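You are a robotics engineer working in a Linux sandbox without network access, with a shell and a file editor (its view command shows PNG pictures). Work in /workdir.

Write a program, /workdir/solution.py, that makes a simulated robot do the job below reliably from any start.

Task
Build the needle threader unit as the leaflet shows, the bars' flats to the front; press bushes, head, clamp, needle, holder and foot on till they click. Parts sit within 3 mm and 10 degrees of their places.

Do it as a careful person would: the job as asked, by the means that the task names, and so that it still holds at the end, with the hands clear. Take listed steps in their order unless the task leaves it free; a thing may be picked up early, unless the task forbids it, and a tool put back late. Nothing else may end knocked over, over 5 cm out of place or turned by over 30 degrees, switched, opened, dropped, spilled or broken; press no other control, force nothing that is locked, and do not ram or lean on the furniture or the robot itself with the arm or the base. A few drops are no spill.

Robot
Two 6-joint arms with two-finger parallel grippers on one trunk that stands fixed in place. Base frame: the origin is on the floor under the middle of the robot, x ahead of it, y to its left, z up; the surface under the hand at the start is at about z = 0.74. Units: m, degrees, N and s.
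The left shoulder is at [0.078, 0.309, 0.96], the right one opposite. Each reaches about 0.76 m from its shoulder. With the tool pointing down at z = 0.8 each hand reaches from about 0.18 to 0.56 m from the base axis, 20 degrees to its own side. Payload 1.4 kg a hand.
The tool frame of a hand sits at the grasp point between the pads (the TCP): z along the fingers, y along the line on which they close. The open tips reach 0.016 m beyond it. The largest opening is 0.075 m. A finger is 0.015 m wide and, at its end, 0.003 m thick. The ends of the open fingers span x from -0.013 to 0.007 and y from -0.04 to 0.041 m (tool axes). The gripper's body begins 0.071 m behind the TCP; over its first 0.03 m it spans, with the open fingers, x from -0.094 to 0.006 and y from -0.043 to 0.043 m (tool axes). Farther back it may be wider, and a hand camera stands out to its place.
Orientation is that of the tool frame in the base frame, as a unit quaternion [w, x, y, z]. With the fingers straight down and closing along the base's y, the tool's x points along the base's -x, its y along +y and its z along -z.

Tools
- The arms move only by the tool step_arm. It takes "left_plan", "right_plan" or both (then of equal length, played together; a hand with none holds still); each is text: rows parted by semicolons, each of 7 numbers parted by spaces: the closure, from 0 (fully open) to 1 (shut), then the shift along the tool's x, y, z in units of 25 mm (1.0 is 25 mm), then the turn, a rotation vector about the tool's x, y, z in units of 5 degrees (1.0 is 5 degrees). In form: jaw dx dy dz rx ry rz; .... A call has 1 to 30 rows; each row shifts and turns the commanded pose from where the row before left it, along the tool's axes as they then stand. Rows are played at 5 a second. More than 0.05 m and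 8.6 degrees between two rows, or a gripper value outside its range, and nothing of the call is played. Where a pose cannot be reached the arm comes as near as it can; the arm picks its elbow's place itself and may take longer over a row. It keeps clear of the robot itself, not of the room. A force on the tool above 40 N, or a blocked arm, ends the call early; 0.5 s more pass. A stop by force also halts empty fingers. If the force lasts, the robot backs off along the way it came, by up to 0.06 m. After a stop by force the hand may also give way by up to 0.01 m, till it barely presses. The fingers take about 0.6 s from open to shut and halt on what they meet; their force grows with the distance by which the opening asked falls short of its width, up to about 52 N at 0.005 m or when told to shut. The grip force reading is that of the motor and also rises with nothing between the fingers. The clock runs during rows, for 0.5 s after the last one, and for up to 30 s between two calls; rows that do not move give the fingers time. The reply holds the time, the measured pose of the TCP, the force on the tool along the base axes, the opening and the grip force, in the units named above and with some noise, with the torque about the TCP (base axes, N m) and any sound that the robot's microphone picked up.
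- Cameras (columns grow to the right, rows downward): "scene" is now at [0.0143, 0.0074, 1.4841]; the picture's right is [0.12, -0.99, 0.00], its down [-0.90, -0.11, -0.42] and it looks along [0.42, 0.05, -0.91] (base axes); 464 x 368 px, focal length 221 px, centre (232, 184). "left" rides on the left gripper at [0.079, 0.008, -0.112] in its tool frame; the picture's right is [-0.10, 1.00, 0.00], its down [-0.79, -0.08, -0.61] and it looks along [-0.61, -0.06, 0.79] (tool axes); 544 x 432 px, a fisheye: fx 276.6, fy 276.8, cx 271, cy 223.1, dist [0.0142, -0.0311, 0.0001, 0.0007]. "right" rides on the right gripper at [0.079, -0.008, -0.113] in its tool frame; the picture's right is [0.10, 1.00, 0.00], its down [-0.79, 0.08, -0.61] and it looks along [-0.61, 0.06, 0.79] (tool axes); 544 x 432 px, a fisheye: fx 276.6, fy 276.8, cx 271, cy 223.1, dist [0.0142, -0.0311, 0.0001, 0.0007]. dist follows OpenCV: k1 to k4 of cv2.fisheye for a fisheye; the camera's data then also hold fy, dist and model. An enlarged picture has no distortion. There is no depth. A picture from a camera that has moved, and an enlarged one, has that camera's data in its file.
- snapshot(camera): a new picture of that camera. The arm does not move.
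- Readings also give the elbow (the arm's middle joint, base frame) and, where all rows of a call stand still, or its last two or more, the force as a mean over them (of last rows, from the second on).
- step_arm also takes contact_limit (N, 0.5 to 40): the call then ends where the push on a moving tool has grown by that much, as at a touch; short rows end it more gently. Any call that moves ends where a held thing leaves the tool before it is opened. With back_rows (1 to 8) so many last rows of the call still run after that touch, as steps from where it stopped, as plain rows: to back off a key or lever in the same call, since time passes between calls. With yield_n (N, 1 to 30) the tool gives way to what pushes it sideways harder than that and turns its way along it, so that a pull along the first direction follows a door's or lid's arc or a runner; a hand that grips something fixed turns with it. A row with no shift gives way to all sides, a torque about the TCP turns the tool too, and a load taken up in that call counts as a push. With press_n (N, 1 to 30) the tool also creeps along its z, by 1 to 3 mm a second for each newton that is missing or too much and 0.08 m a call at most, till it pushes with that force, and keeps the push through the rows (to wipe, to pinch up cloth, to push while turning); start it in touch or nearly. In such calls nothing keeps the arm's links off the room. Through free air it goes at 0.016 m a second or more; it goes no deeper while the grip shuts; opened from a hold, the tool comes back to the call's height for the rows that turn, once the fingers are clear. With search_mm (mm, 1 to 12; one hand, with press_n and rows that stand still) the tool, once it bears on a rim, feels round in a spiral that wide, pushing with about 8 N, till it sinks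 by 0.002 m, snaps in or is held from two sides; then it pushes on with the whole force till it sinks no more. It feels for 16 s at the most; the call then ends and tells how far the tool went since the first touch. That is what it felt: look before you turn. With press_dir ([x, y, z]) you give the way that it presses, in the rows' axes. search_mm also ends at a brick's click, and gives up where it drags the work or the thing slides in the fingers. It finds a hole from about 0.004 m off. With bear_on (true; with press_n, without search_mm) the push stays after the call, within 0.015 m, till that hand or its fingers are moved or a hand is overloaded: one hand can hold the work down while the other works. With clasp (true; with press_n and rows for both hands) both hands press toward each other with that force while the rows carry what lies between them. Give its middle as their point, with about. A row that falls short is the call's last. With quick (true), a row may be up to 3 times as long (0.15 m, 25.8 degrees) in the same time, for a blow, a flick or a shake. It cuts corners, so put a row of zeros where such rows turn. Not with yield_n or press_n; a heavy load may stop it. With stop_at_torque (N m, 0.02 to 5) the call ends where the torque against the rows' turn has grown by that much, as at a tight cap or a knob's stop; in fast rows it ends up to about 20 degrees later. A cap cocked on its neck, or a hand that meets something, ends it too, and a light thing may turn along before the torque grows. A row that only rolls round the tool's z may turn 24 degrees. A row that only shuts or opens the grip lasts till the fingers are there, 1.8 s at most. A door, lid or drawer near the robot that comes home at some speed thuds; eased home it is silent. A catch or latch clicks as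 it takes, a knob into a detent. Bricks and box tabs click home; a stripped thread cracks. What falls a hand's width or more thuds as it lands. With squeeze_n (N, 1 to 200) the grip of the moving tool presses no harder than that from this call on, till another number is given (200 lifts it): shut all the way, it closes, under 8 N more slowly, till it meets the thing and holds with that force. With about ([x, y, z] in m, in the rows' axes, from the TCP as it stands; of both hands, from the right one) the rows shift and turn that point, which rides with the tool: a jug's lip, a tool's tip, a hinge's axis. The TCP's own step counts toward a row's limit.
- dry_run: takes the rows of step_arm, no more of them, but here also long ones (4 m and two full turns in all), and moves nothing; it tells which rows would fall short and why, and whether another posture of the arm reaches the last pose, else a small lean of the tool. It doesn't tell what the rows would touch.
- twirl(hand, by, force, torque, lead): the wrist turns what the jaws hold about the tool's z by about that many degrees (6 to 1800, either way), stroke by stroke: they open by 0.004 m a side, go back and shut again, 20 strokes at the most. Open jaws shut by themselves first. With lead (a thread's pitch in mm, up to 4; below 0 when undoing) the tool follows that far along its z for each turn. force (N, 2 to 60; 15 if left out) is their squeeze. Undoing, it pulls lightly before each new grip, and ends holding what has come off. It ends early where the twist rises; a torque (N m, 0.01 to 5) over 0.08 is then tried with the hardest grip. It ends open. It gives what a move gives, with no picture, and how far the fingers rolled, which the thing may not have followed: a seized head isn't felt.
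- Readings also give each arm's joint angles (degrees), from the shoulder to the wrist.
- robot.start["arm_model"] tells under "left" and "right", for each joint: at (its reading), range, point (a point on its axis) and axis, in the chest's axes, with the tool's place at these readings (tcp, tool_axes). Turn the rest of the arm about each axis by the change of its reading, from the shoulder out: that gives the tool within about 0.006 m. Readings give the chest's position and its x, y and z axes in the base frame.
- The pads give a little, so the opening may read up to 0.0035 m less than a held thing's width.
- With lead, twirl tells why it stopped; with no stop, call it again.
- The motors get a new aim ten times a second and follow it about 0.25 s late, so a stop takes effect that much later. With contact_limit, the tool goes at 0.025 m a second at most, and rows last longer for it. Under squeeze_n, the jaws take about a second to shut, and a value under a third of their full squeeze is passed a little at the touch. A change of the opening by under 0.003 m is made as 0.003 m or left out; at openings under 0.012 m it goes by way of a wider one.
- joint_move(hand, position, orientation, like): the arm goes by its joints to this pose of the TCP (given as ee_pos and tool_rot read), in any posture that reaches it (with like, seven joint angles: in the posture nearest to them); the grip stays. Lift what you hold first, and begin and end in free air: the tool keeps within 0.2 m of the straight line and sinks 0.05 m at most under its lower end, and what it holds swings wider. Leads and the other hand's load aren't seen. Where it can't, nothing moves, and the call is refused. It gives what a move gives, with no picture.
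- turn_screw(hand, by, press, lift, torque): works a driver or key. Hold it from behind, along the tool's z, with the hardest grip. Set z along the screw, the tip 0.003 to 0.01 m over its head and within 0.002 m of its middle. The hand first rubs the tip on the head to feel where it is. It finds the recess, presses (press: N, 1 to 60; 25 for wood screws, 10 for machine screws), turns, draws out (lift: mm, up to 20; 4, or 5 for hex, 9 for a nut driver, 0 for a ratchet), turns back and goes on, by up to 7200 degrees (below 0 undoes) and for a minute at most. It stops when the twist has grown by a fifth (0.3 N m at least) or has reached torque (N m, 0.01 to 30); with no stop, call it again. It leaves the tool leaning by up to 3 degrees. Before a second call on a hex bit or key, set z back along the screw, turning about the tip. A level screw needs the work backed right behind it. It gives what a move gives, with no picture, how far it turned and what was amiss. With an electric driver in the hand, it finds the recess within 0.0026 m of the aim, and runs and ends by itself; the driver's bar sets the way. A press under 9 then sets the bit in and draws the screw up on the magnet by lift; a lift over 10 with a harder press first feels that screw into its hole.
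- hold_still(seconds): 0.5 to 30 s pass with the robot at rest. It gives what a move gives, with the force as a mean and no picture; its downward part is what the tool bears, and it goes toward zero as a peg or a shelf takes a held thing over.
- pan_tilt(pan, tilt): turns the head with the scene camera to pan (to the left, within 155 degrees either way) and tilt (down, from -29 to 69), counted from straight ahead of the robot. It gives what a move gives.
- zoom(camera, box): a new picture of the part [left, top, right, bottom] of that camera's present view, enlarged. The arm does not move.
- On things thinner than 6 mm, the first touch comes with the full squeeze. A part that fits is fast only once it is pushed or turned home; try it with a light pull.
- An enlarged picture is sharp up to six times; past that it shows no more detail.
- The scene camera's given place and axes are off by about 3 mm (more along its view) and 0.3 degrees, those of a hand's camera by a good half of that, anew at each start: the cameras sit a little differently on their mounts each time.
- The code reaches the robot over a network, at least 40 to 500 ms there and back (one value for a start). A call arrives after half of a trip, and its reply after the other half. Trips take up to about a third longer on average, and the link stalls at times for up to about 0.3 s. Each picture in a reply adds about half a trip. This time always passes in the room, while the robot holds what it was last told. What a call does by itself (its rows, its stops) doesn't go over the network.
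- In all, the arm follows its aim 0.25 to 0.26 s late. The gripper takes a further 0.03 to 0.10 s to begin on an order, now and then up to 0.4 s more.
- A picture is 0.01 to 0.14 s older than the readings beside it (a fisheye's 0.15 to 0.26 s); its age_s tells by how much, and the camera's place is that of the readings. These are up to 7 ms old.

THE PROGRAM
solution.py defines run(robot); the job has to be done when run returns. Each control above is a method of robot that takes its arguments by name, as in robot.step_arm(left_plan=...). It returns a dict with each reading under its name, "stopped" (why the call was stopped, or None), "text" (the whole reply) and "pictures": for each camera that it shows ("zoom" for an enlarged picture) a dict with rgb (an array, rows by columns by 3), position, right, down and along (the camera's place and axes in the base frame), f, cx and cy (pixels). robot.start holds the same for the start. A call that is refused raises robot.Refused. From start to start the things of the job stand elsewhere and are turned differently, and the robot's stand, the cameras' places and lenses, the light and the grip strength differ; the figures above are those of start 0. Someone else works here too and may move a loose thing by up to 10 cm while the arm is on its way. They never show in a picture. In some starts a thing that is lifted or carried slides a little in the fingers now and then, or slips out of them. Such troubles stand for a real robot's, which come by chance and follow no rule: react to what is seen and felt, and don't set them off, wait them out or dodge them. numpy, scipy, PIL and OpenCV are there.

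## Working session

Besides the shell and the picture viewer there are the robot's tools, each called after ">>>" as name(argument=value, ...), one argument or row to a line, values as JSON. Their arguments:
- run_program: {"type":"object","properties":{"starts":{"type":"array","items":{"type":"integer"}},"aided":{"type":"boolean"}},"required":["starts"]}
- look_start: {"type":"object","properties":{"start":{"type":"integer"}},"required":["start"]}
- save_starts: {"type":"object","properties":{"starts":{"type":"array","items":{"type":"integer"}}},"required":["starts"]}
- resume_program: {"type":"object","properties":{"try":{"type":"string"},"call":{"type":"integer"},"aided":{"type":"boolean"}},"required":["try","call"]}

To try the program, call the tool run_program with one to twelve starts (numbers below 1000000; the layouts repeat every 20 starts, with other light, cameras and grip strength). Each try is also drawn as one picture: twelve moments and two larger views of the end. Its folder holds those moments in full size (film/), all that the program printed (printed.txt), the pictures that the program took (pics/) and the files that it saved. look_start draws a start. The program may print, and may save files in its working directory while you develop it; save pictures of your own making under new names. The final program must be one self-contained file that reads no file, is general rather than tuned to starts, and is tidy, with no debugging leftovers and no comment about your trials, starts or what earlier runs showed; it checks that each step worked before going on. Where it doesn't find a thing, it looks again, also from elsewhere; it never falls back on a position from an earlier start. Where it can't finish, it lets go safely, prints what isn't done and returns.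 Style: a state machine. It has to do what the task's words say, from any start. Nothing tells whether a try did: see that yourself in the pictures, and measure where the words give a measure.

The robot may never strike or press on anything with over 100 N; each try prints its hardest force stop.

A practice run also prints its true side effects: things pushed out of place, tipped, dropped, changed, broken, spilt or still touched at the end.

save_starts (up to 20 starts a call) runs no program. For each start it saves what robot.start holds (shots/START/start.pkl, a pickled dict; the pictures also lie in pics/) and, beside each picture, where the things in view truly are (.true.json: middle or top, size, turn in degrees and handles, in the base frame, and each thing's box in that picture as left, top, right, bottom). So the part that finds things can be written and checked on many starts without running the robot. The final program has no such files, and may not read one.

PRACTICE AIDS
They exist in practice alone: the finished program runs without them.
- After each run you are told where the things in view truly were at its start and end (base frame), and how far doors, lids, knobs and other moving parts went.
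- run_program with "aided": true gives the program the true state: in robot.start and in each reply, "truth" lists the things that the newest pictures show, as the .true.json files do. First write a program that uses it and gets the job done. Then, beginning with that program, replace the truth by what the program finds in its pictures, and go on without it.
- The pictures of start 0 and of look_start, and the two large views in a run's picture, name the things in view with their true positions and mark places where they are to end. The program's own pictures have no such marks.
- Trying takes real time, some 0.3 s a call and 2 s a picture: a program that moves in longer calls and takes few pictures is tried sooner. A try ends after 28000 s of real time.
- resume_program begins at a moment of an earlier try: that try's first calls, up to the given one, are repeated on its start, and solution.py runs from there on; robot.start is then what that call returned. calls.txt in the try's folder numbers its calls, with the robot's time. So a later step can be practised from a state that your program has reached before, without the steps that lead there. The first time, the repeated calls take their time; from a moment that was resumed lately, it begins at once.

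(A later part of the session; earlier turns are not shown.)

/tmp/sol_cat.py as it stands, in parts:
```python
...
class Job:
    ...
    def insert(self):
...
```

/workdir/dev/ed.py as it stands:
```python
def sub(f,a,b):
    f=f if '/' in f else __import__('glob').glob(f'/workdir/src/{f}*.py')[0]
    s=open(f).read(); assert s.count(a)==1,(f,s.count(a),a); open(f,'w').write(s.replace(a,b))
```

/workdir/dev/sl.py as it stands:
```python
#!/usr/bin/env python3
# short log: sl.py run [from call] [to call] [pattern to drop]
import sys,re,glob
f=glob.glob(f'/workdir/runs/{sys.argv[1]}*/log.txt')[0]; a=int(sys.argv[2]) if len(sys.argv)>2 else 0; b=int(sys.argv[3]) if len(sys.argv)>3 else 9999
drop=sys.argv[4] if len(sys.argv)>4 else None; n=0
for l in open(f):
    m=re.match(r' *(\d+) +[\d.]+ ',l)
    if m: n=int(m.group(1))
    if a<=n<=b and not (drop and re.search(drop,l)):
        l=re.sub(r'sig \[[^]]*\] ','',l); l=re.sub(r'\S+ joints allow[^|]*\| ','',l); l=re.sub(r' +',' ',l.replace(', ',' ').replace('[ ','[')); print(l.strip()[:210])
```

>>> run_program(
  starts=[440,441,443,444,447,449,451,452,456,457,458,459],
  aided=true,
)

```text
start 440: the program ran to its end; ended at 361 s after 196 calls; force stops 0; side effects: none; picture: runs/040_start440/film.png
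truly, at the start (base frame, m): threader shaft middle [0.42, 0.14, 0.812], turned -90.0 degrees; needle bar middle [0.421, -0.13, 0.818], turned -90.0 degrees; presser bar middle [0.421, -0.195, 0.835], turned -90.0 degrees; oil ring middle [0.35, -0.13, 0.764], turned -90.0 degrees; presser spring middle [0.35, -0.195, 0.778], turned -90.0 degrees; presser collar middle [0.35, -0.26, 0.765], turned -90.0 degrees; return spring middle [0.42, 0.205, 0.772], turned -90.0 degrees; threader lever middle [0.35, 0.155, 0.766], turned -90.0 degrees; stop collar middle [0.35, 0.23, 0.765], turned -90.0 degrees; bronze bush middle [0.452, -0.088, 0.761], turned 123.0 degrees; bronze bush middle [0.453, 0.095, 0.761], turned -6.0 degrees; threader head middle [0.294, 0.136, 0.767], turned -90.0 degrees; needle clamp middle [0.29, -0.136, 0.77], turned -90.0 degrees; foot holder middle [0.288, -0.195, 0.771], turned -90.0 degrees; zigzag foot middle [0.285, -0.26, 0.765], turned -90.0 degrees; head frame middle [0.35, 0.005, 0.818], turned -90.0 degrees
truly, at the end (base frame, m): threader shaft middle [0.42, 0.14, 0.812], turned -90.0 degrees; needle bar middle [0.421, -0.13, 0.818], turned -90.0 degrees; presser bar middle [0.421, -0.195, 0.835], turned -90.0 degrees; oil ring middle [0.35, -0.13, 0.764], turned -90.0 degrees; presser spring middle [0.35, -0.195, 0.778], turned -90.0 degrees; presser collar middle [0.35, -0.26, 0.765], turned -90.0 degrees; return spring middle [0.42, 0.205, 0.772], turned -90.0 degrees; threader lever middle [0.35, 0.155, 0.766], turned -90.0 degrees; stop collar middle [0.35, 0.23, 0.765], turned -90.0 degrees; bronze bush middle [0.367, -0.007, 0.849], turned 137.0 degrees; bronze bush middle [0.348, -0.007, 0.849], turned -5.0 degrees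; threader head middle [0.294, 0.136, 0.767], turned -90.0 degrees; needle clamp middle [0.29, -0.136, 0.77], turned -90.0 degrees; machine needle middle [0.23, -0.13, 0.772], turned -90.0 degrees; foot holder middle [0.288, -0.195, 0.771], turned -90.0 degrees; zigzag foot middle [0.285, -0.26, 0.765], turned -90.0 degrees
carry was cut short: the held thing left the tool
carry was cut short: the held thing left the tool

start 441: the program ran to its end; ended at 493 s after 286 calls; force stops 0; side effects: none; picture: runs/040_start441/film.png
truly, at the start (base frame, m): threader shaft middle [0.47, 0.24, 0.812], turned -90.0 degrees; needle bar middle [0.471, -0.03, 0.818], turned -90.0 degrees; presser bar middle [0.471, -0.095, 0.835], turned -90.0 degrees; oil ring middle [0.4, -0.03, 0.764], turned -90.0 degrees; presser spring middle [0.4, -0.095, 0.778], turned -90.0 degrees; presser collar middle [0.4, -0.16, 0.765], turned -90.0 degrees; return spring middle [0.47, 0.305, 0.772], turned -90.0 degrees; threader lever middle [0.4, 0.255, 0.766], turned -90.0 degrees; stop collar middle [0.4, 0.33, 0.765], turned -90.0 degrees; bronze bush middle [0.474, 0.376, 0.761], turned 26.0 degrees; bronze bush middle [0.496, 0.277, 0.761], turned 84.0 degrees; threader head middle [0.344, 0.236, 0.767], turned -90.0 degrees; needle clamp middle [0.34, -0.036, 0.77], turned -90.0 degrees; foot holder middle [0.338, -0.095, 0.771], turned -90.0 degrees; zigzag foot middle [0.335, -0.16, 0.765], turned -90.0 degrees; head frame middle [0.4, 0.105, 0.818], turned -90.0 degrees
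truly, at the end (base frame, m): threader shaft middle [0.47, 0.24, 0.812], turned -90.0 degrees; needle bar middle [0.471, -0.03, 0.818], turned -90.0 degrees; presser bar middle [0.471, -0.095, 0.835], turned -90.0 degrees; oil ring middle [0.4, -0.03, 0.764], turned -90.0 degrees; presser spring middle [0.4, -0.095, 0.778], turned -90.0 degrees; presser collar middle [0.4, -0.16, 0.765], turned -90.0 degrees; return spring middle [0.47, 0.305, 0.772], turned -90.0 degrees; threader lever middle [0.4, 0.255, 0.766], turned -90.0 degrees; stop collar middle [0.4, 0.33, 0.765], turned -90.0 degrees; bronze bush middle [0.417, 0.093, 0.849], turned -21.0 degrees; bronze bush middle [0.398, 0.093, 0.849], turned 162.0 degrees; threader head middle [0.344, 0.236, 0.767], turned -90.0 degrees; needle clamp middle [0.34, -0.036, 0.77], turned -90.0 degrees; machine needle middle [0.28, -0.03, 0.772], turned -90.0 degrees; foot holder middle [0.338, -0.095, 0.771], turned -90.0 degrees; zigzag foot middle [0.335, -0.16, 0.765], turned -90.0 degrees
carry was cut short: the held thing left the tool
carry was cut short: the held thing left the tool

start 443: the program ran to its end; ended at 326 s after 186 calls; force stops 0; side effects: none; picture: runs/040_start443/film.png
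truly, at the start (base frame, m): threader shaft middle [0.42, 0.09, 0.812], turned -90.0 degrees; needle bar middle [0.421, -0.18, 0.818], turned -90.0 degrees; presser bar middle [0.421, -0.245, 0.835], turned -90.0 degrees; oil ring middle [0.35, -0.18, 0.764], turned -90.0 degrees; presser spring middle [0.35, -0.245, 0.778], turned -90.0 degrees; presser collar middle [0.35, -0.31, 0.765], turned -90.0 degrees; return spring middle [0.42, 0.155, 0.772], turned -90.0 degrees; threader lever middle [0.35, 0.105, 0.766], turned -90.0 degrees; stop collar middle [0.35, 0.18, 0.765], turned -90.0 degrees; bronze bush middle [0.418, 0.056, 0.761], turned -30.0 degrees; bronze bush middle [0.458, 0.168, 0.761], turned -81.0 degrees; threader head middle [0.295, 0.086, 0.767], turned -90.0 degrees; needle clamp middle [0.29, -0.186, 0.77], turned -90.0 degrees; machine needle middle [0.23, -0.18, 0.772], turned -90.0 degrees; foot holder middle [0.288, -0.245, 0.771], turned -90.0 degrees; zigzag foot middle [0.285, -0.31, 0.765], turned -90.0 degrees
truly, at the end (base frame, m): threader shaft middle [0.42, 0.09, 0.812], turned -90.0 degrees; needle bar middle [0.421, -0.18, 0.818], turned -90.0 degrees; presser bar middle [0.421, -0.245, 0.835], turned -90.0 degrees; oil ring middle [0.35, -0.18, 0.764], turned -90.0 degrees; presser spring middle [0.35, -0.245, 0.778], turned -90.0 degrees; presser collar middle [0.35, -0.31, 0.765], turned -90.0 degrees; return spring middle [0.42, 0.155, 0.772], turned -90.0 degrees; threader lever middle [0.35, 0.105, 0.766], turned -90.0 degrees; stop collar middle [0.35, 0.18, 0.765], turned -90.0 degrees; bronze bush middle [0.367, -0.057, 0.849], turned 102.0 degrees; bronze bush middle [0.348, -0.057, 0.849], turned -71.0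 degrees; threader head middle [0.294, 0.086, 0.767], turned -90.0 degrees; needle clamp middle [0.29, -0.186, 0.77], turned -90.0 degrees; machine needle middle [0.23, -0.18, 0.772], turned -90.0 degrees; foot holder middle [0.288, -0.245, 0.771], turned -90.0 degrees; zigzag foot middle [0.285, -0.31, 0.765], turned -90.0 degrees
carry was cut short: the held thing left the tool
carry was cut short: the held thing left the tool

start 444: the program ran to its end; ended at 334 s after 201 calls; force stops 0; side effects: none; picture: runs/040_start444/film.png
truly, at the start (base frame, m): threader shaft middle [0.57, 0.24, 0.812], turned -90.0 degrees; needle bar middle [0.571, -0.03, 0.818], turned -90.0 degrees; presser bar middle [0.571, -0.095, 0.835], turned -90.0 degrees; oil ring middle [0.5, -0.03, 0.764], turned -90.0 degrees; presser spring middle [0.5, -0.095, 0.778], turned -90.0 degrees; presser collar middle [0.5, -0.16, 0.765], turned -90.0 degrees; return spring middle [0.57, 0.305, 0.772], turned -90.0 degrees; threader lever middle [0.5, 0.255, 0.766], turned -90.0 degrees; stop collar middle [0.5, 0.33, 0.765], turned -90.0 degrees; bronze bush middle [0.55, 0.357, 0.761], turned -161.0 degrees; bronze bush middle [0.403, 0.009, 0.761], turned -150.0 degrees; threader head middle [0.444, 0.236, 0.767], turned -90.0 degrees; needle clamp middle [0.44, -0.036, 0.77], turned -90.0 degrees; foot holder middle [0.438, -0.095, 0.771], turned -90.0 degrees; zigzag foot middle [0.435, -0.16, 0.765], turned -90.0 degrees; head frame middle [0.5, 0.105, 0.818], turned -90.0 degrees
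truly, at the end (base frame, m): threader shaft middle [0.57, 0.24, 0.812], turned -90.0 degrees; needle bar middle [0.571, -0.03, 0.818], turned -90.0 degrees; presser bar middle [0.571, -0.095, 0.835], turned -90.0 degrees; oil ring middle [0.5, -0.03, 0.764], turned -90.0 degrees; presser spring middle [0.5, -0.095, 0.778], turned -90.0 degrees; presser collar middle [0.5, -0.16, 0.765], turned -90.0 degrees; return spring middle [0.57, 0.305, 0.772], turned -90.0 degrees; threader lever middle [0.5, 0.255, 0.766], turned -90.0 degrees; stop collar middle [0.5, 0.33, 0.765], turned -90.0 degrees; bronze bush middle [0.498, 0.093, 0.849], turned -177.0 degrees; bronze bush middle [0.517, 0.093, 0.848], turned -137.0 degrees; threader head middle [0.444, 0.236, 0.767], turned -90.0 degrees; needle clamp middle [0.44, -0.036, 0.77], turned -90.0 degrees; machine needle middle [0.38, -0.03, 0.772], turned -90.0 degrees; foot holder middle [0.438, -0.095, 0.771], turned -90.0 degrees; zigzag foot middle [0.435, -0.16, 0.765], turned -90.0 degrees
carry was cut short: the held thing left the tool
carry was cut short: the held thing left the tool

start 447: the program ran to its end; ended at 632 s after 349 calls; force stops 0; side effects: none; picture: runs/040_start447/film.png
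truly, at the start (base frame, m): threader shaft middle [0.52, 0.14, 0.812], turned -90.0 degrees; needle bar middle [0.521, -0.13, 0.818], turned -90.0 degrees; presser bar middle [0.521, -0.195, 0.835], turned -90.0 degrees; oil ring middle [0.45, -0.13, 0.764], turned -90.0 degrees; presser spring middle [0.45, -0.195, 0.778], turned -90.0 degrees; presser collar middle [0.45, -0.26, 0.765], turned -90.0 degrees; return spring middle [0.52, 0.205, 0.772], turned -90.0 degrees; threader lever middle [0.45, 0.155, 0.766], turned -90.0 degrees; stop collar middle [0.45, 0.23, 0.765], turned -90.0 degrees; bronze bush middle [0.306, 0.222, 0.761], turned -97.0 degrees; bronze bush middle [0.289, 0.058, 0.761], turned 149.0 degrees; threader head middle [0.394, 0.136, 0.767], turned -90.0 degrees; needle clamp middle [0.39, -0.136, 0.77], turned -90.0 degrees; foot holder middle [0.388, -0.195, 0.771], turned -90.0 degrees; zigzag foot middle [0.385, -0.26, 0.765], turned -90.0 degrees; head frame middle [0.45, 0.005, 0.818], turned -90.0 degrees
truly, at the end (base frame, m): threader shaft middle [0.52, 0.14, 0.812], turned -90.0 degrees; needle bar middle [0.521, -0.13, 0.818], turned -90.0 degrees; presser bar middle [0.521, -0.195, 0.835], turned -90.0 degrees; oil ring middle [0.45, -0.13, 0.764], turned -90.0 degrees; presser spring middle [0.45, -0.195, 0.778], turned -90.0 degrees; presser collar middle [0.45, -0.26, 0.765], turned -90.0 degrees; return spring middle [0.52, 0.205, 0.772], turned -90.0 degrees; threader lever middle [0.45, 0.155, 0.766], turned -90.0 degrees; stop collar middle [0.45, 0.23, 0.765], turned -90.0 degrees; bronze bush middle [0.467, -0.007, 0.849], turned -80.0 degrees; bronze bush middle [0.414, -0.033, 0.775], turned 124.0 degrees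; threader head middle [0.394, 0.136, 0.767], turned -90.0 degrees; needle clamp middle [0.39, -0.136, 0.77], turned -90.0 degrees; machine needle middle [0.33, -0.13, 0.772], turned -90.0 degrees; foot holder middle [0.388, -0.195, 0.771], turned -90.0 degrees; zigzag foot middle [0.385, -0.26, 0.765], turned -90.0 degrees
carry was cut short: the held thing left the tool
Not done: front bush, presser bar, needle bar, shaft, presser spring, return spring, oil ring, lever, presser collar, stop collar, head, clamp, needle, holder, foot

start 449: the program ran to its end; ended at 761 s after 418 calls; force stops 0; side effects: none; picture: runs/040_start449/film.png
truly, at the start (base frame, m): threader shaft middle [0.42, 0.09, 0.812], turned -90.0 degrees; needle bar middle [0.421, -0.18, 0.818], turned -90.0 degrees; presser bar middle [0.421, -0.245, 0.835], turned -90.0 degrees; oil ring middle [0.35, -0.18, 0.764], turned -90.0 degrees; presser spring middle [0.35, -0.245, 0.778], turned -90.0 degrees; presser collar middle [0.35, -0.31, 0.765], turned -90.0 degrees; return spring middle [0.42, 0.155, 0.772], turned -90.0 degrees; threader lever middle [0.35, 0.105, 0.766], turned -90.0 degrees; stop collar middle [0.35, 0.18, 0.765], turned -90.0 degrees; bronze bush middle [0.237, -0.256, 0.761], turned 116.0 degrees; bronze bush middle [0.267, 0.009, 0.761], turned -131.0 degrees; threader head middle [0.295, 0.086, 0.767], turned -90.0 degrees; needle clamp middle [0.29, -0.186, 0.77], turned -90.0 degrees; foot holder middle [0.288, -0.245, 0.771], turned -90.0 degrees; zigzag foot middle [0.285, -0.31, 0.765], turned -90.0 degrees; head frame middle [0.35, -0.045, 0.818], turned -90.0 degrees
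truly, at the end (base frame, m): threader shaft middle [0.42, 0.09, 0.812], turned -90.0 degrees; needle bar middle [0.421, -0.18, 0.818], turned -90.0 degrees; presser bar middle [0.421, -0.245, 0.835], turned -90.0 degrees; oil ring middle [0.35, -0.18, 0.764], turned -90.0 degrees; presser spring middle [0.35, -0.245, 0.778], turned -90.0 degrees; presser collar middle [0.35, -0.31, 0.765], turned -90.0 degrees; return spring middle [0.42, 0.155, 0.772], turned -90.0 degrees; threader lever middle [0.35, 0.105, 0.766], turned -90.0 degrees; stop collar middle [0.35, 0.18, 0.765], turned -90.0 degrees; bronze bush middle [0.348, -0.057, 0.849], turned 160.0 degrees; bronze bush middle [0.367, -0.057, 0.849], turned -146.0 degrees; threader head middle [0.295, 0.086, 0.767], turned -90.0 degrees; needle clamp middle [0.29, -0.186, 0.77], turned -90.0 degrees; machine needle middle [0.23, -0.18, 0.772], turned -90.0 degrees; foot holder middle [0.288, -0.245, 0.771], turned -90.0 degrees; zigzag foot middle [0.285, -0.31, 0.765], turned -90.0 degrees
grasp was cut short: the fingers closed to 0.0 mm
carry was cut short: the held thing left the tool
carry was cut short: the held thing left the tool

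start 451: the program did not end by itself; ended at 108 s after 72 calls; force stops 0; side effects: none; picture: runs/040_start451/film.png
truly, at the start (base frame, m): threader shaft middle [0.42, 0.29, 0.812], turned -90.0 degrees; needle bar middle [0.421, 0.02, 0.818], turned -90.0 degrees; presser bar middle [0.421, -0.045, 0.835], turned -90.0 degrees; oil ring middle [0.35, 0.02, 0.764], turned -90.0 degrees; presser spring middle [0.35, -0.045, 0.778], turned -90.0 degrees; presser collar middle [0.35, -0.11, 0.765], turned -90.0 degrees; return spring middle [0.42, 0.355, 0.772], turned -90.0 degrees; threader lever middle [0.35, 0.305, 0.766], turned -90.0 degrees; stop collar middle [0.35, 0.38, 0.765], turned -90.0 degrees; bronze bush middle [0.386, 0.278, 0.761], turned 62.0 degrees; bronze bush middle [0.231, 0.145, 0.761], turned -18.0 degrees; threader head middle [0.295, 0.286, 0.767], turned -90.0 degrees; needle clamp middle [0.29, 0.014, 0.77], turned -90.0 degrees; foot holder middle [0.288, -0.045, 0.771], turned -90.0 degrees; zigzag foot middle [0.285, -0.11, 0.765], turned -90.0 degrees; head frame middle [0.35, 0.155, 0.818], turned -90.0 degrees
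truly, at the end (base frame, m): threader shaft middle [0.42, 0.29, 0.812], turned -90.0 degrees; needle bar middle [0.421, 0.02, 0.818], turned -90.0 degrees; presser bar middle [0.421, -0.045, 0.835], turned -90.0 degrees; oil ring middle [0.35, 0.02, 0.764], turned -90.0 degrees; presser spring middle [0.35, -0.045, 0.778], turned -90.0 degrees; return spring middle [0.42, 0.355, 0.772], turned -90.0 degrees; threader lever middle [0.35, 0.305, 0.766], turned -90.0 degrees; stop collar middle [0.35, 0.38, 0.765], turned -90.0 degrees; bronze bush middle [0.386, 0.278, 0.761], turned 61.0 degrees; bronze bush middle [0.234, 0.143, 0.761], turned -18.0 degrees; threader head middle [0.295, 0.286, 0.767], turned -90.0 degrees; zigzag foot middle [0.285, -0.11, 0.765], turned -90.0 degrees; head frame middle [0.35, 0.155, 0.818], turned -90.0 degrees
carry was cut short: the held thing left the tool

start 452: the program ran to its end; ended at 500 s after 274 calls; force stops 0; side effects: none; picture: runs/040_start452/film.png
truly, at the start (base frame, m): threader shaft middle [0.52, 0.14, 0.812], turned -90.0 degrees; needle bar middle [0.521, -0.13, 0.818], turned -90.0 degrees; presser bar middle [0.521, -0.195, 0.835], turned -90.0 degrees; oil ring middle [0.45, -0.13, 0.764], turned -90.0 degrees; presser spring middle [0.45, -0.195, 0.778], turned -90.0 degrees; presser collar middle [0.45, -0.26, 0.765], turned -90.0 degrees; return spring middle [0.52, 0.205, 0.772], turned -90.0 degrees; threader lever middle [0.45, 0.155, 0.766], turned -90.0 degrees; stop collar middle [0.45, 0.23, 0.765], turned -90.0 degrees; bronze bush middle [0.546, 0.232, 0.761], turned -4.0 degrees; bronze bush middle [0.292, 0.009, 0.761], turned 31.0 degrees; threader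 head middle [0.395, 0.136, 0.767], turned -90.0 degrees; needle clamp middle [0.39, -0.136, 0.77], turned -90.0 degrees; foot holder middle [0.388, -0.195, 0.771], turned -90.0 degrees; zigzag foot middle [0.385, -0.26, 0.765], turned -90.0 degrees; head frame middle [0.45, 0.005, 0.818], turned -90.0 degrees
truly, at the end (base frame, m): threader shaft middle [0.52, 0.14, 0.812], turned -90.0 degrees; needle bar middle [0.521, -0.13, 0.818], turned -90.0 degrees; presser bar middle [0.521, -0.195, 0.835], turned -90.0 degrees; oil ring middle [0.45, -0.13, 0.764], turned -90.0 degrees; presser spring middle [0.45, -0.195, 0.778], turned -90.0 degrees; presser collar middle [0.45, -0.26, 0.765], turned -90.0 degrees; return spring middle [0.52, 0.205, 0.772], turned -90.0 degrees; threader lever middle [0.45, 0.155, 0.766], turned -90.0 degrees; stop collar middle [0.45, 0.23, 0.765], turned -90.0 degrees; bronze bush middle [0.448, -0.007, 0.849], turned -129.0 degrees; bronze bush middle [0.467, -0.007, 0.848], turned 13.0 degrees; threader head middle [0.395, 0.136, 0.767], turned -90.0 degrees; needle clamp middle [0.39, -0.136, 0.77], turned -90.0 degrees; machine needle middle [0.33, -0.13, 0.772], turned -90.0 degrees; foot holder middle [0.388, -0.195, 0.771], turned -90.0 degrees; zigzag foot middle [0.385, -0.26, 0.765], turned -90.0 degrees
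carry was cut short: the held thing left the tool
carry was cut short: the held thing left the tool

start 456: the program ran to its end; ended at 349 s after 200 calls; force stops 0; side effects: none; picture: runs/040_start456/film.png
truly, at the start (base frame, m): threader shaft middle [0.47, 0.09, 0.812], turned -90.0 degrees; needle bar middle [0.471, -0.18, 0.818], turned -90.0 degrees; presser bar middle [0.471, -0.245, 0.835], turned -90.0 degrees; oil ring middle [0.4, -0.18, 0.764], turned -90.0 degrees; presser spring middle [0.4, -0.245, 0.778], turned -90.0 degrees; presser collar middle [0.4, -0.31, 0.765], turned -90.0 degrees; return spring middle [0.47, 0.155, 0.772], turned -90.0 degrees; threader lever middle [0.4, 0.105, 0.766], turned -90.0 degrees; stop collar middle [0.4, 0.18, 0.765], turned -90.0 degrees; bronze bush middle [0.498, 0.019, 0.761], turned -63.0 degrees; bronze bush middle [0.291, -0.102, 0.761], turned -47.0 degrees; threader head middle [0.345, 0.086, 0.767], turned -90.0 degrees; needle clamp middle [0.34, -0.186, 0.77], turned -90.0 degrees; foot holder middle [0.338, -0.245, 0.771], turned -90.0 degrees; zigzag foot middle [0.335, -0.31, 0.765], turned -90.0 degrees; head frame middle [0.4, -0.045, 0.818], turned -90.0 degrees
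truly, at the end (base frame, m): threader shaft middle [0.47, 0.09, 0.812], turned -90.0 degrees; needle bar middle [0.471, -0.18, 0.818], turned -90.0 degrees; presser bar middle [0.471, -0.245, 0.835], turned -90.0 degrees; oil ring middle [0.4, -0.18, 0.764], turned -90.0 degrees; presser spring middle [0.4, -0.245, 0.778], turned -90.0 degrees; presser collar middle [0.4, -0.31, 0.765], turned -90.0 degrees; return spring middle [0.47, 0.155, 0.772], turned -90.0 degrees; threader lever middle [0.4, 0.105, 0.766], turned -90.0 degrees; stop collar middle [0.4, 0.18, 0.765], turned -90.0 degrees; bronze bush middle [0.398, -0.057, 0.848], turned -81.0 degrees; bronze bush middle [0.417, -0.057, 0.849], turned -83.0 degrees; threader head middle [0.345, 0.086, 0.767], turned -90.0 degrees; needle clamp middle [0.34, -0.186, 0.77], turned -90.0 degrees; machine needle middle [0.28, -0.18, 0.772], turned -90.0 degrees; foot holder middle [0.338, -0.245, 0.771], turned -90.0 degrees; zigzag foot middle [0.335, -0.31, 0.765], turned -90.0 degrees
carry was cut short: the held thing left the tool
carry was cut short: the held thing left the tool

start 457: the program ran to its end; ended at 354 s after 194 calls; force stops 0; side effects: none; picture: runs/040_start457/film.png
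truly, at the start (base frame, m): threader shaft middle [0.42, 0.09, 0.812], turned -90.0 degrees; needle bar middle [0.421, -0.18, 0.818], turned -90.0 degrees; presser bar middle [0.421, -0.245, 0.835], turned -90.0 degrees; oil ring middle [0.35, -0.18, 0.764], turned -90.0 degrees; presser spring middle [0.35, -0.245, 0.778], turned -90.0 degrees; presser collar middle [0.35, -0.31, 0.765], turned -90.0 degrees; return spring middle [0.42, 0.155, 0.772], turned -90.0 degrees; threader lever middle [0.35, 0.105, 0.766], turned -90.0 degrees; stop collar middle [0.35, 0.18, 0.765], turned -90.0 degrees; bronze bush middle [0.399, 0.119, 0.761], turned 164.0 degrees; bronze bush middle [0.21, -0.044, 0.761], turned 79.0 degrees; threader head middle [0.294, 0.086, 0.767], turned -90.0 degrees; needle clamp middle [0.29, -0.186, 0.77], turned -90.0 degrees; foot holder middle [0.288, -0.245, 0.771], turned -90.0 degrees; zigzag foot middle [0.285, -0.31, 0.765], turned -90.0 degrees; head frame middle [0.35, -0.045, 0.818], turned -90.0 degrees
truly, at the end (base frame, m): threader shaft middle [0.42, 0.09, 0.812], turned -90.0 degrees; needle bar middle [0.421, -0.18, 0.818], turned -90.0 degrees; presser bar middle [0.421, -0.245, 0.835], turned -90.0 degrees; oil ring middle [0.35, -0.18, 0.764], turned -90.0 degrees; presser spring middle [0.35, -0.245, 0.778], turned -90.0 degrees; presser collar middle [0.35, -0.31, 0.765], turned -90.0 degrees; return spring middle [0.42, 0.155, 0.772], turned -90.0 degrees; threader lever middle [0.35, 0.105, 0.766], turned -90.0 degrees; stop collar middle [0.35, 0.18, 0.765], turned -90.0 degrees; bronze bush middle [0.348, -0.057, 0.849], turned -147.0 degrees; bronze bush middle [0.367, -0.057, 0.849], turned 49.0 degrees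; threader head middle [0.294, 0.086, 0.767], turned -90.0 degrees; needle clamp middle [0.29, -0.186, 0.77], turned -90.0 degrees; machine needle middle [0.23, -0.18, 0.772], turned -90.0 degrees; foot holder middle [0.288, -0.245, 0.771], turned -90.0 degrees; zigzag foot middle [0.285, -0.31, 0.765], turned -90.0 degrees
carry was cut short: the held thing left the tool
carry was cut short: the held thing left the tool

start 458: the program did not end by itself; ended at 50 s after 36 calls; force stops 0; side effects: none; picture: runs/040_start458/film.png
truly, at the start (base frame, m): threader shaft middle [0.57, 0.24, 0.812], turned -90.0 degrees; needle bar middle [0.571, -0.03, 0.818], turned -90.0 degrees; presser bar middle [0.571, -0.095, 0.835], turned -90.0 degrees; oil ring middle [0.5, -0.03, 0.764], turned -90.0 degrees; presser spring middle [0.5, -0.095, 0.778], turned -90.0 degrees; presser collar middle [0.5, -0.16, 0.765], turned -90.0 degrees; threader lever middle [0.5, 0.255, 0.766], turned -90.0 degrees; stop collar middle [0.5, 0.33, 0.765], turned -90.0 degrees; bronze bush middle [0.58, 0.019, 0.761], turned -111.0 degrees; bronze bush middle [0.328, 0.066, 0.761], turned -56.0 degrees; threader head middle [0.445, 0.236, 0.767], turned -90.0 degrees; needle clamp middle [0.44, -0.036, 0.77], turned -90.0 degrees; foot holder middle [0.438, -0.095, 0.771], turned -90.0 degrees; zigzag foot middle [0.435, -0.16, 0.765], turned -90.0 degrees
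truly, at the end (base frame, m): threader shaft middle [0.57, 0.24, 0.812], turned -90.0 degrees; needle bar middle [0.571, -0.03, 0.818], turned -90.0 degrees; presser bar middle [0.571, -0.095, 0.835], turned -90.0 degrees; oil ring middle [0.5, -0.03, 0.764], turned -90.0 degrees; presser spring middle [0.5, -0.095, 0.778], turned -90.0 degrees; presser collar middle [0.5, -0.16, 0.765], turned -90.0 degrees; return spring middle [0.57, 0.305, 0.772], turned -90.0 degrees; threader lever middle [0.5, 0.255, 0.766], turned -90.0 degrees; stop collar middle [0.5, 0.33, 0.765], turned -90.0 degrees; bronze bush middle [0.328, 0.066, 0.761], turned -56.0 degrees; threader head middle [0.445, 0.236, 0.767], turned -90.0 degrees; needle clamp middle [0.44, -0.036, 0.77], turned -90.0 degrees; machine needle middle [0.38, -0.03, 0.772], turned -90.0 degrees; foot holder middle [0.438, -0.095, 0.771], turned -90.0 degrees; zigzag foot middle [0.435, -0.16, 0.765], turned -90.0 degrees

start 459: the program ran to its end; ended at 325 s after 218 calls; force stops 0; side effects: none; picture: runs/040_start459/film.png
truly, at the start (base frame, m): threader shaft middle [0.57, 0.29, 0.812], turned -90.0 degrees; needle bar middle [0.571, 0.02, 0.818], turned -90.0 degrees; presser bar middle [0.571, -0.045, 0.835], turned -90.0 degrees; oil ring middle [0.5, 0.02, 0.764], turned -90.0 degrees; presser spring middle [0.5, -0.045, 0.778], turned -90.0 degrees; presser collar middle [0.5, -0.11, 0.765], turned -90.0 degrees; threader lever middle [0.5, 0.305, 0.766], turned -90.0 degrees; stop collar middle [0.5, 0.38, 0.765], turned -90.0 degrees; bronze bush middle [0.617, 0.342, 0.761], turned -171.0 degrees; bronze bush middle [0.347, 0.312, 0.761], turned -14.0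 degrees; threader head middle [0.445, 0.286, 0.767], turned -90.0 degrees; needle clamp middle [0.44, 0.014, 0.77], turned -90.0 degrees; foot holder middle [0.438, -0.045, 0.771], turned -90.0 degrees; zigzag foot middle [0.435, -0.11, 0.765], turned -90.0 degrees
truly, at the end (base frame, m): threader shaft middle [0.571, 0.29, 0.812], turned -90.0 degrees; needle bar middle [0.571, 0.02, 0.818], turned -90.0 degrees; presser bar middle [0.571, -0.045, 0.835], turned -90.0 degrees; oil ring middle [0.5, 0.02, 0.764], turned -90.0 degrees; presser spring middle [0.5, -0.045, 0.778], turned -90.0 degrees; presser collar middle [0.5, -0.11, 0.765], turned -90.0 degrees; return spring middle [0.57, 0.355, 0.772], turned -90.0 degrees; threader lever middle [0.5, 0.305, 0.766], turned -90.0 degrees; stop collar middle [0.5, 0.38, 0.765], turned -90.0 degrees; bronze bush middle [0.498, 0.143, 0.849], turned 142.0 degrees; bronze bush middle [0.517, 0.143, 0.849], turned -75.0 degrees; threader head middle [0.445, 0.286, 0.767], turned -90.0 degrees; needle clamp middle [0.44, 0.014, 0.77], turned -90.0 degrees; machine needle middle [0.38, 0.02, 0.772], turned -90.0 degrees; foot holder middle [0.438, -0.045, 0.771], turned -90.0 degrees; zigzag foot middle [0.435, -0.11, 0.765], turned -90.0 degrees
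carry was cut short: the held thing left the tool
carry was cut short: the held thing left the tool
```

```bash
cd /workdir; for r in 451 458; do ls -la runs/040_start$r | head -14; tail -5 runs/040_start$r/log.txt | cut -c1-170; tail -3 runs/040_start$r/calls.txt; cat runs/040_start$r/printed.txt; done; free -m; nproc; cat /sys/fs/cgroup/memory.max /sys/fs/cgroup/memory.events /sys/fs/cgroup/memory.peak 2>/dev/null; df -h /workdir | tail -1
```

```text
total 1316
drwxr-xr-x   6 agent agent    4096 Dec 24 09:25 .
drwxr-xr-x 140 agent agent    4096 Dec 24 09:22 ..
-rw-r--r--   1 agent agent    1292 Jan  1  1970 calls.txt
-rw-r--r--   1 agent agent   99813 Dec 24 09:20 cat.py
drwxr-xr-x   2 agent agent    4096 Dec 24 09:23 ck
drwxr-xr-x   2 agent agent    4096 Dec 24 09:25 film
-rw-r--r--   1 agent agent 1161815 Jan  1  1970 film.png
-rw-r--r--   1 agent agent    3240 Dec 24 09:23 log.txt
drwxr-xr-x   2 agent agent    4096 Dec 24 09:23 ov
drwxr-xr-x   2 agent agent    4096 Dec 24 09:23 pics
-rw-r--r--   1 agent agent   25828 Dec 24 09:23 plays.pkl
-rw-r--r--   1 agent agent      50 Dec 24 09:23 printed.txt
-rw-r--r--   1 agent agent    8336 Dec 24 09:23 raw.txt
  61   96.4    TROUBLE the held thing left the tool
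# real 139
  61   96.4 RECOVER rear bush 
# real 139
  62   97.5 SEARCH rear bush 
70 108.1 s zoom
71 108.2 s zoom
72 108.3 s zoom
carry was cut short: the held thing left the tool
total 1092
drwxr-xr-x   6 agent agent   4096 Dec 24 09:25 .
drwxr-xr-x 140 agent agent   4096 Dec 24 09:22 ..
-rw-r--r--   1 agent agent    632 Jan  1  1970 calls.txt
-rw-r--r--   1 agent agent  99813 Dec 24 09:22 cat.py
drwxr-xr-x   2 agent agent   4096 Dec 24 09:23 ck
drwxr-xr-x   2 agent agent   4096 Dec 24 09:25 film
-rw-r--r--   1 agent agent 964539 Jan  1  1970 film.png
-rw-r--r--   1 agent agent    704 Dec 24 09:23 log.txt
drwxr-xr-x   2 agent agent   4096 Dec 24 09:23 ov
drwxr-xr-x   2 agent agent   4096 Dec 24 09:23 pics
-rw-r--r--   1 agent agent  11965 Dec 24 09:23 plays.pkl
-rw-r--r--   1 agent agent      0 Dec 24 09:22 printed.txt
-rw-r--r--   1 agent agent      0 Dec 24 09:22 raw.txt
  27   40.6    fit W all 0.54/2239  right [1.4, -0.2, -0.7, -0.3, 0.0, -0.0]
# real 60
  28   47.8 CHOOSE  
# real 60
  28   47.8 SEARCH rear bush 
34 49.6 s zoom
35 49.7 s zoom
36 49.9 s zoom
               total        used        free      shared  buff/cache   available
Mem:            3984         362        3647          13         198        3622
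Swap:              0           0           0
2
/dev/vda        252G  8.2G   74G  10% /
```

```bash
cd /workdir && cat > /tmp/e.py <<'EOF'
import sys; sys.path.insert(0,'dev')
from ed import sub
sub('s4', """                                                        .astype(np.uint8), cv2.DIST_L2, 3) for k in range(self.BINS)]
        if width not in self.maps:
            near = [np.maximum(1 - d / (2 * width), 0) for d in self.maps['edges']]
            window = (int(10 * width) | 1,) * 2
            self.maps[width] = np.stack([n - 0.7 * cv2.blur(n, window) for n in near])
        return self.maps[width]
""", """                                                        .astype(np.uint8), cv2.DIST_L2, 3).clip(0, 999).astype(np.float16) for k in range(self.BINS)]
        if self.maps.get('width') != width:
            near = (np.maximum(1 - d.astype(np.float32) / float(2 * width), 0) for d in self.maps['edges'])
            window = (int(10 * width) | 1,) * 2
            self.maps.update(width=width, closeness=np.array([(n - 0.7 * cv2.blur(n, window)).astype(np.float16) for n in near]))
        return self.maps['closeness']
""")
EOF
python3 /tmp/e.py; python3 /tmp/m.py | cut -c1-200; python3 dev/summ.py 040 | cut -c1-250 | grep -v "^ *[0-9]* -"
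```

```text
start (81, 82)
loaded (100, 95)
overview (217, 196) [62, 103] 1.3749439716339111
scan (217, 197) [69, 86] 4.085988759994507 [['edges', 'width', 'closeness', 'contrast'], ['edges', 'width', 'closeness', 'contrast'], ['edges', 'width', 'closeness', 'contrast'], ['edges', 'width', 'c
[array([454.92,  97.45, 758.81]), array([453.53, -85.44, 758.82]), array([552.06, 130.4 , 753.53]), array([ 489.28, -210.62,  753.52])]
040_start440 calls 196 real 603
    27 rear bush    l-45>-45/20 r30>45/12  c85 n18 [ 0.5 0.5 -0. ] <thud> T:the held thing left the tool recover@61 w <snap>
   112 front bush   l-30>-15/16 l-15>-15/16  c84 n23 [ 0.1 -0.5 0.2] T:the held thing left the tool recover@146 search@147 <snap>
040_start441 calls 286 real 757
    28 rear bush    l30>-30/12 l16>-30/20  c90 n23 [-0.4 -0.5 -0.1] <thud> T:the held thing left the tool recover@61 <snap>
   118 front bush   l-30>-80/32 l-80>20/32 l-81>20/32 l-56>-15/20 l-74>-15/16  c168 n40 [0.4 0.3 0.4] rel@195 <thud> T:the held thing left the tool recover@216 search@217 w w w back_off@262 <snap> rel@283
040_start443 calls 186 real 607
    27 rear bush    l-14>-45/25 r-45>90/0  c75 n10 [-0.1 0. -0.6] <thud> T:the held thing left the tool recover@57 <snap>
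   102 front bush   l-15>-15/25 l-30>-15/25  c84 n23 [ 0. -0.5 -0.1] <thud> T:the held thing left the tool recover@131 search@132 w w <snap>
040_start444 calls 201 real 596
    28 rear bush    l-45>-30/25 l-30>-15/25  c77 n10  <thud> T:the held thing left the tool recover@58 w <snap>
   105 front bush   l0>-15/25 l0>-15/25 l-15>-15/25  c96 n18 [ 0.2 0.4 -0.5] <thud> T:the held thing left the tool recover@131 search@132 <pop> <snap> <snap> rel@198
040_start447 calls 349 real 916
    27 rear bush    r60>30/25 l-45>-30/25  c72 n5 [ 0.1 0.6 -0.1] <thud> T:the held thing left the tool recover@54 <snap>
    99 front bush   r-1>36/44 r-1>36/44 r-2>36/44 r0>36/44 r39>26/28 l86>-67/28 l8>-17/12 r0>36/44 r-1>36/44 r-2>36/44 r-1>36/44  c250 n0  miss_part@106 search@106 miss_part@120 search@120 miss_part@134 search@134 miss_part@143 search@143 miss_part@1
040_start449 calls 418 real 1030
    27 rear bush    r75>45/16 r68>45/12 l-107>0/45 r61>45/16  c231 n76 [ 0.5 0. -0.1] miss_part@41 T:the fingers closed to 0.0 mm recover@177 <thud> T:the held thing left the tool recover@201 <snap>
   258 front bush   r-66>80/44 r42>15/16 r121>15/8 r15>15/16  c160 n59 [ 0.5 -0.3 0.2] T:the held thing left the tool recover@350 search@351 rel@391 <snap> rel@415
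040_start451 calls 62 real 139
    29 rear bush    l-89>-30/16  c33 n5  <thud> T:the held thing left the tool recover@61
040_start452 calls 274 real 847
    27 rear bush    r60>45/25 r45>30/25  c76 n7  <thud> T:the held thing left the tool recover@55 w <snap>
   103 front bush   l0>-15/30 l110>-21/44 l-14>-15/30 l-29>-15/30  c171 n69 [ 0.2 -0.2 -0.3] miss_part@110 search@110 <thud> T:the held thing left the tool recover@224 search@225 w <snap> rel@271
040_start456 calls 200 real 615
    27 rear bush    r46>29/20 r60>29/20  c73 n9  <thud> T:the held thing left the tool recover@55 <snap>
   100 front bush   l-60>-16/25 l0>-16/25 r14>14/20  c100 n16 [ 0.4 -0.4 -0.2] T:the held thing left the tool recover@130 search@131 w rel@197 <snap>
040_start457 calls 194 real 613
    27 rear bush    r135>90/40 r60>45/20  c87 n17  <thud> T:the held thing left the tool recover@62 <snap>
   114 front bush   l-45>-15/30 l-60>-15/35  c80 n17 [ 0.3 0.4 -0.1] T:the held thing left the tool recover@141 search@142 w <snap>
040_start458 calls 28 real 60
040_start459 calls 218 real 645
    29 rear bush    l0>-15/25 l45>-15/25  c105 n38  <thud> T:the held thing left the tool recover@61 <snap>
   134 front bush   l-1>0/30 l-15>0/30 l30>-15/25  c84 n20 [ 0.5 0.5 -0.2] <thud> T:the held thing left the tool recover@160 search@161 w <snap>
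```

```bash
cd /workdir && python3 dev/sl.py 040_start449 34 180 'nudge|real|alt |true|push|wiggle' | cut -c1-170 | head -50; python3 dev/sl.py 040_start452 103 215 'nudge|real|alt |true|push|wiggle' | cut -c1-170 | head -36
```

```text
35 58.3 PLAN rear bush
35 58.3 APPROACH rear bush right (75 16) (45 16) at [245. -255. 750.]
40 80.1 fit W all 0.52/1507 right [-4.8 -3.0 2.6 -0.4 -1.3 0.3]
40 80.1 IDENTIFY rear bush
41 80.1 fit Z all 0.74/371 right [-0.2 0.1 0.7 0.1 -0.1 0.0]
41 80.1 MISS_PART rear bush
41 80.1 SEARCH rear bush
51 91.8 PLAN rear bush
51 91.8 APPROACH rear bush right (68 12) (45 12) at [215. -299. 750.]
55 128.6 fit W all 0.55/1398 right [-1.9 1.2 0.8 -0.1 -0.0 -0.1]
55 128.6 IDENTIFY rear bush
56 128.6 fit Z all 0.82/419 right [-0.2 -0.3 1.2 0.1 -0.2 -0.0]
57 128.6 fit Z all 0.84/462 part 0.70/147 right [-0.1 -0.0 0.0 -0.0 -0.0 -0.0] rear bush [0.2 0.2 -0.4 -0.4 -0.1 -4.2]
57 128.6 GRASP rear bush
59 134.2 slide 35 miss [-0.9 -6.69 -22.12 0.06 -0.33 -2.76] F [0.5 -0.3 -0.7] gap 30.1
87 164.9 settle [-0.8 -6.7 -22.1 0.1 -0.3 -2.8] 28 -> [ 0.4 -6.4 -19.5 0. -0.3 -2.7]
89 167.1 slide 34 miss [-0.91 -8.71 -33.04 0.01 -0.33 -2.43] F [0.1 1. 0.2] gap 30.1
117 198.0 settle [-0.8 -8.7 -33. 0. -0.3 -2.4] 28 -> [ 0.3 -8.6 -32.6 0. -0.4 -2.4]
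118 198.0 fit Z all 0.77/429 part 0.71/147 right [-0.1 -0.4 -0.1 0.0 0.0 0.0] rear bush [0.0 0.2 -0.2 -0.0 -0.1 0.5]
146 229.3 settle [-0.1 -8.7 -32.8 0. -0.4 -2. ] 28 -> [ 0.3 -8.4 -32.8 0.1 -0.5 -2. ]
147 229.3 fit Z all 0.78/431 part 0.71/148 right [0.1 -0.1 -0.1 0.0 0.1 0.1] rear bush [0.1 0.2 -0.2 0.1 -0.0 1.1]
175 260.9 settle [ 0.5 -8.6 -32.8 0.1 -0.5 -0.9] 28 -> [ 0.4 -8.1 -33. 0.1 -0.5 -0.9]
176 260.9 fit Z all 0.77/431 part 0.71/149 right [-0.0 0.0 -0.0 -0.0 0.0 0.0] rear bush [0.1 0.1 -0.1 0.1 -0.3 0.5]
177 264.2 TROUBLE the fingers closed to 0.0 mm
177 264.2 RECOVER rear bush
178 265.5 PLAN rear bush
178 265.5 APPROACH rear bush left (-107 45) (0 45) at [216. -298. 749.]
103 198.9 fit Z all 0.52/1361 part 0.66/153 right [0.0 0.7 0.3 -0.0 -0.0 -0.0] rear bush [-0.1 -0.0 0.1 -0.1 0.1 -0.2]
103 198.9 CHOOSE rear bush
103 198.9 PLAN front bush
103 198.9 APPROACH front bush left (0 30) (-15 30) at [548. 230. 748.]
109 220.2 fit W all 0.56/868 left [0.2 -1.0 0.7 0.5 -0.1 -0.0]
109 220.2 MOVED front bush [-10.2 60.3 -0.6] yaw 95/-0 tilt 75/0 [536. 292. 761.]
109 220.2 IDENTIFY front bush
110 220.2 fit Z all 0.44/450 left [-0.2 -0.1 0.2 -0.0 0.1 0.0]
110 220.2 MISS_PART front bush
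110 220.2 SEARCH front bush
119 229.3 PLAN front bush
119 229.3 APPROACH front bush left (110 32) (-21 44) at [538. 282. 753.]
123 250.0 fit W all 0.61/853 left [-3.7 -2.3 -0.2 -0.6 0.5 -0.1]
123 250.0 IDENTIFY front bush
124 250.0 fit Z all 0.92/193 left [0.3 -0.0 -0.0 0.0 -0.0 0.0]
125 250.0 fit Z all 0.84/325 part 0.70/131 left [0.2 0.2 -0.3 0.1 -0.0 0.0] front bus [0.2 0.1 -0.2 -0.3 -0.1 0.1]
125 250.0 GRASP front bush
126 254.7 slide 24 miss [1.41 -1.09 1.51 -0.1 -0.1 0.07] F [-2.4 -0.6 -0.4] gap 30.0
127 256.0 settle [1.4 -1.1 1.5 -0.1 -0.1 0.1] 1 -> [0.8 -0.6 0.6 0.2 -0. -0.1]
128 258.8 slide 14 miss [1.35 -2.25 -1.46 0.34 -0.37 -0.36] F [0. 0.8 1.1] gap 30.0
142 277.8 settle [1.4 -2.2 -1.5 0.3 -0.4 -0.4] 14 -> [-0.8 0.8 -1.4 -0.4 0.3 0.4]
143 277.8 fit Z all 0.78/254 part 0.70/153 left [-0.4 -0.4 -0.5 0.0 -0.0 -0.0] front bus [-0.0 0.2 0.2 0.2 0.1 -0.2]
157 298.1 settle [-0.7 -0.8 -1.5 -0.5 0.2 0.2] 14 -> [-1.2 0.9 -1.7 -0.9 0.1 0.4]
158 298.1 fit Z all 0.76/257 part 0.68/154 left [0.2 0.2 0.3 -0.0 -0.0 0.1] front bus [-0.0 0.0 0.1 -0.0 -0.1 0.3]
172 318.1 settle [-0.6 0.3 -1.5 -1.1 0.3 0.6] 14 -> [-0.2 0.4 -1.2 -1.2 -0.2 0.4]
173 318.1 fit Z all 0.79/258 part 0.72/154 left [1.1 -0.2 0.3 -0.0 0.0 0.1] front bus [-0.0 -0.0 -0.0 0.0 0.1 -0.1]
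175 321.0 fit Z all 0.76/241 part 0.64/133 left [-0.1 0.4 0.2 -0.0 -0.0 -0.0] front bus [0.1 -0.1 -0.0 0.1 0.2 0.6]
175 321.0 LIFT front bush gap 14.6 off [88.97 290.34 -82.11] tilt [-11.85 54.08] yaw 47.8 hold [1.14 0.36 -0.28 -0.67 1.47 0.72]
176 324.5 slide 21 miss [-0.07 1.77 -0.31 0.13 -0.06 0.12] F [2.6 0.6 -0.4] gap 14.6
176 324.5 CARRY front bush gap 14.6 off [88.99 288.53 -60.31] tilt [-11.71 54.14] yaw 47.6
179 336.0 fit W all 0.49/2153 part 0.42/91 left [-0.2 0.9 -0.3 0.0 -0.3 0.0] front bus [0.0 -0.0 -0.1 0.2 -0.1 -0.0]
180 336.0 fit Z all 0.62/1318 part 0.63/105 left [0.0 -0.1 -0.1 -0.0 0.2 0.1] front bus [-0.2 -0.0 0.1 0.0 -0.1 -0.2]
180 336.0 ALIGN front bush gap 14.6 off [-82.01 186.98 -65.33] tilt [-0.53 0.73] yaw -44.0 hold [0.99 0.36 -0.22 -0.67 1.41 0.51]
181 339.9 slide 11 miss [-0.39 -1.14 0.93 0.07 -0.02 -0.12] F [0.3 0.4 0.6] gap 14.6
183 342.6 settle [-0.9 -0.9 0.1 0.1 -0. -0.1] 2 -> [-0.4 0.3 -0.9 0.6 -0.1 -0.2]
184 342.6 fit Z all 0.61/1288 part 0.69/103 left [0.1 -0.7 0.0 0.0 0.1 0.1] front bus [-0.2 0.0 0.0 -0.2 0.1 -0.3]
```

```bash
cd /workdir && grep -A1 "^5[2-9] \|^6[01] \|^8[89] " runs/040_start449/raw.txt | cut -c1-330 | grep -v "^--" | cut -c1-300 | sed 's/0\.[0-9]* [-0-9. ;]*/…/'; cat runs/0[34]*/raw.txt | grep "^   " | sed 's/[-0-9.]\+/N/g; s/left\|right/H/g' | cut -c1-200 | sort | uniq -c | sort -rn | head -20
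```

```text
52 joint_move 5590439), np.float64(0.38085539009918545), np.float64(0.9206486938803286), np.float64(-0.03232513087085464)], 'like': [-49.0, 4.4, 0.0, 94.5, 71.2, 89.3, -3.9]}
   
53 step_arm 0000 …'}
   right joints allow a turn about the tool's z of: [130.0, -120.0]
54 step_arm  -…'}
   right joints allow a turn about the tool's z of: [40.0, -40.0]
55 snapshot {'camera': 'right'}
   
56 zoom {'camera': 'right', 'box': [179, 33, 359, 213]}
   
57 zoom {'camera': 'right', 'box': [188, 45, 348, 205]}
   
58 step_arm .00000 …'}
   right hand out of reach, approached as far as the arm can: row 5 (row 5: the arm would meet the robot's body; short by …m and 1.0 degrees) | right joints allow a turn about the tool's z of: [40.0, 0.0]
59 joint_move 84467), np.float64(-0.5196670219536502), np.float64(0.8493601802084978), np.float64(0.044168541096468165)], 'like': [7.2, -17.5, 0.0, 157.5, 33.6, 81.6, -55.0]}
   
60 step_arm .20026 …'}
   right hand out of reach, approached as far as the arm can: row 1 (row 1: the arm would meet the robot's body; short by …m and 1.0 degrees) | right joints allow a turn about the tool's z of: [40.0, 0.0]
61 joint_move 929264), np.float64(-0.5179683184489874), np.float64(0.8503069457888499), np.float64(0.04608609363654846)], 'like': [7.1, -17.5, 0.0, 157.6, 33.5, 81.4, -55.0]}
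   
88 step_arm 0 …'}
   right hand out of reach, approached as far as the arm can: row 1 (row 1: the arm would meet the robot's body; short by …m and 0.0 degrees) | right joints allow a turn about the tool's z of: [40.0, 0.0]
89 joint_move 6202727), np.float64(-0.5195974094310343), np.float64(0.8493744656164468), np.float64(0.0450829277942512)], 'like': [7.3, -17.3, 0.0, 158.2, 32.7, 81.4, -55.0]}
   
  20672    H joints allow a turn about the tool's z of: [N, N]
  10054    
    968    H joints allow a turn about the tool's z of: [N, N] | stops so far: N
    588    H joints allow a turn about the tool's z of: [N, N] | stops so far: N, the hardest at N N
    255    H joints allow a turn about the tool's z of: [N, N] | heard: snap
     97    stops so far: N
     64    H hand out of reach, approached as far as the arm can: row N (row N: the arm would meet the robot's body; short by N m and N degrees) | H joints allow a turn about the tool's z of: [N, N]
     19    stops so far: N, the hardest at N N
     17    H joints allow a turn about the tool's z of: [N, N] | stops so far: N | stopped in row N (H hand): the arm was blocked; the commanded pose is now the measured one
     16    H joints allow a turn about the tool's z of: [N, N] | heard: thud
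     11    H joints allow a turn about the tool's z of: [N, N] | stops so far: N | stopped in row N (H hand): the arm was blocked (hand on something outside); the commanded pose is now the measured one
     10    H joints allow a turn about the tool's z of: [N, N] | heard: snap | stops so far: N, the hardest at N N
     10    H joints allow a turn about the tool's z of: [N, N] | heard: pop
      6    H joints allow a turn about the tool's z of: [N, N] | heard: snap | stops so far: N
      2    H joints allow a turn about the tool's z of: [N, N] | heard: pop | stops so far: N, the hardest at N N
      2    H hand out of reach, approached as far as the arm can: row N (row N: joint N at its end (N is at the shoulder); short by N m and N degrees) | H joints allow a turn about the tool's z of: [N, N]
      1    H joints allow a turn about the tool's z of: [N, N] | stops so far: N, the hardest at N N | stopped in row N (H hand): the force on the tool passed its limit at N N (the readings are from after the
      1    H joints allow a turn about the tool's z of: [N, N] | heard: thud | stopped in row N (H hand): the held thing H the tool; the commanded pose is now the measured one
      1    H joints allow a turn about the tool's z of: [N, N] | heard: pop | stops so far: N, the hardest at N N | stopped in row N (H hand): the force on the tool passed its limit at N N (the readings are f
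      1    H hand out of reach, approached as far as the arm can: row N (row N: the arm can't take that pose from this posture; short by N m and N degrees) | H joints allow a turn about the tool's z of: [N, N
```

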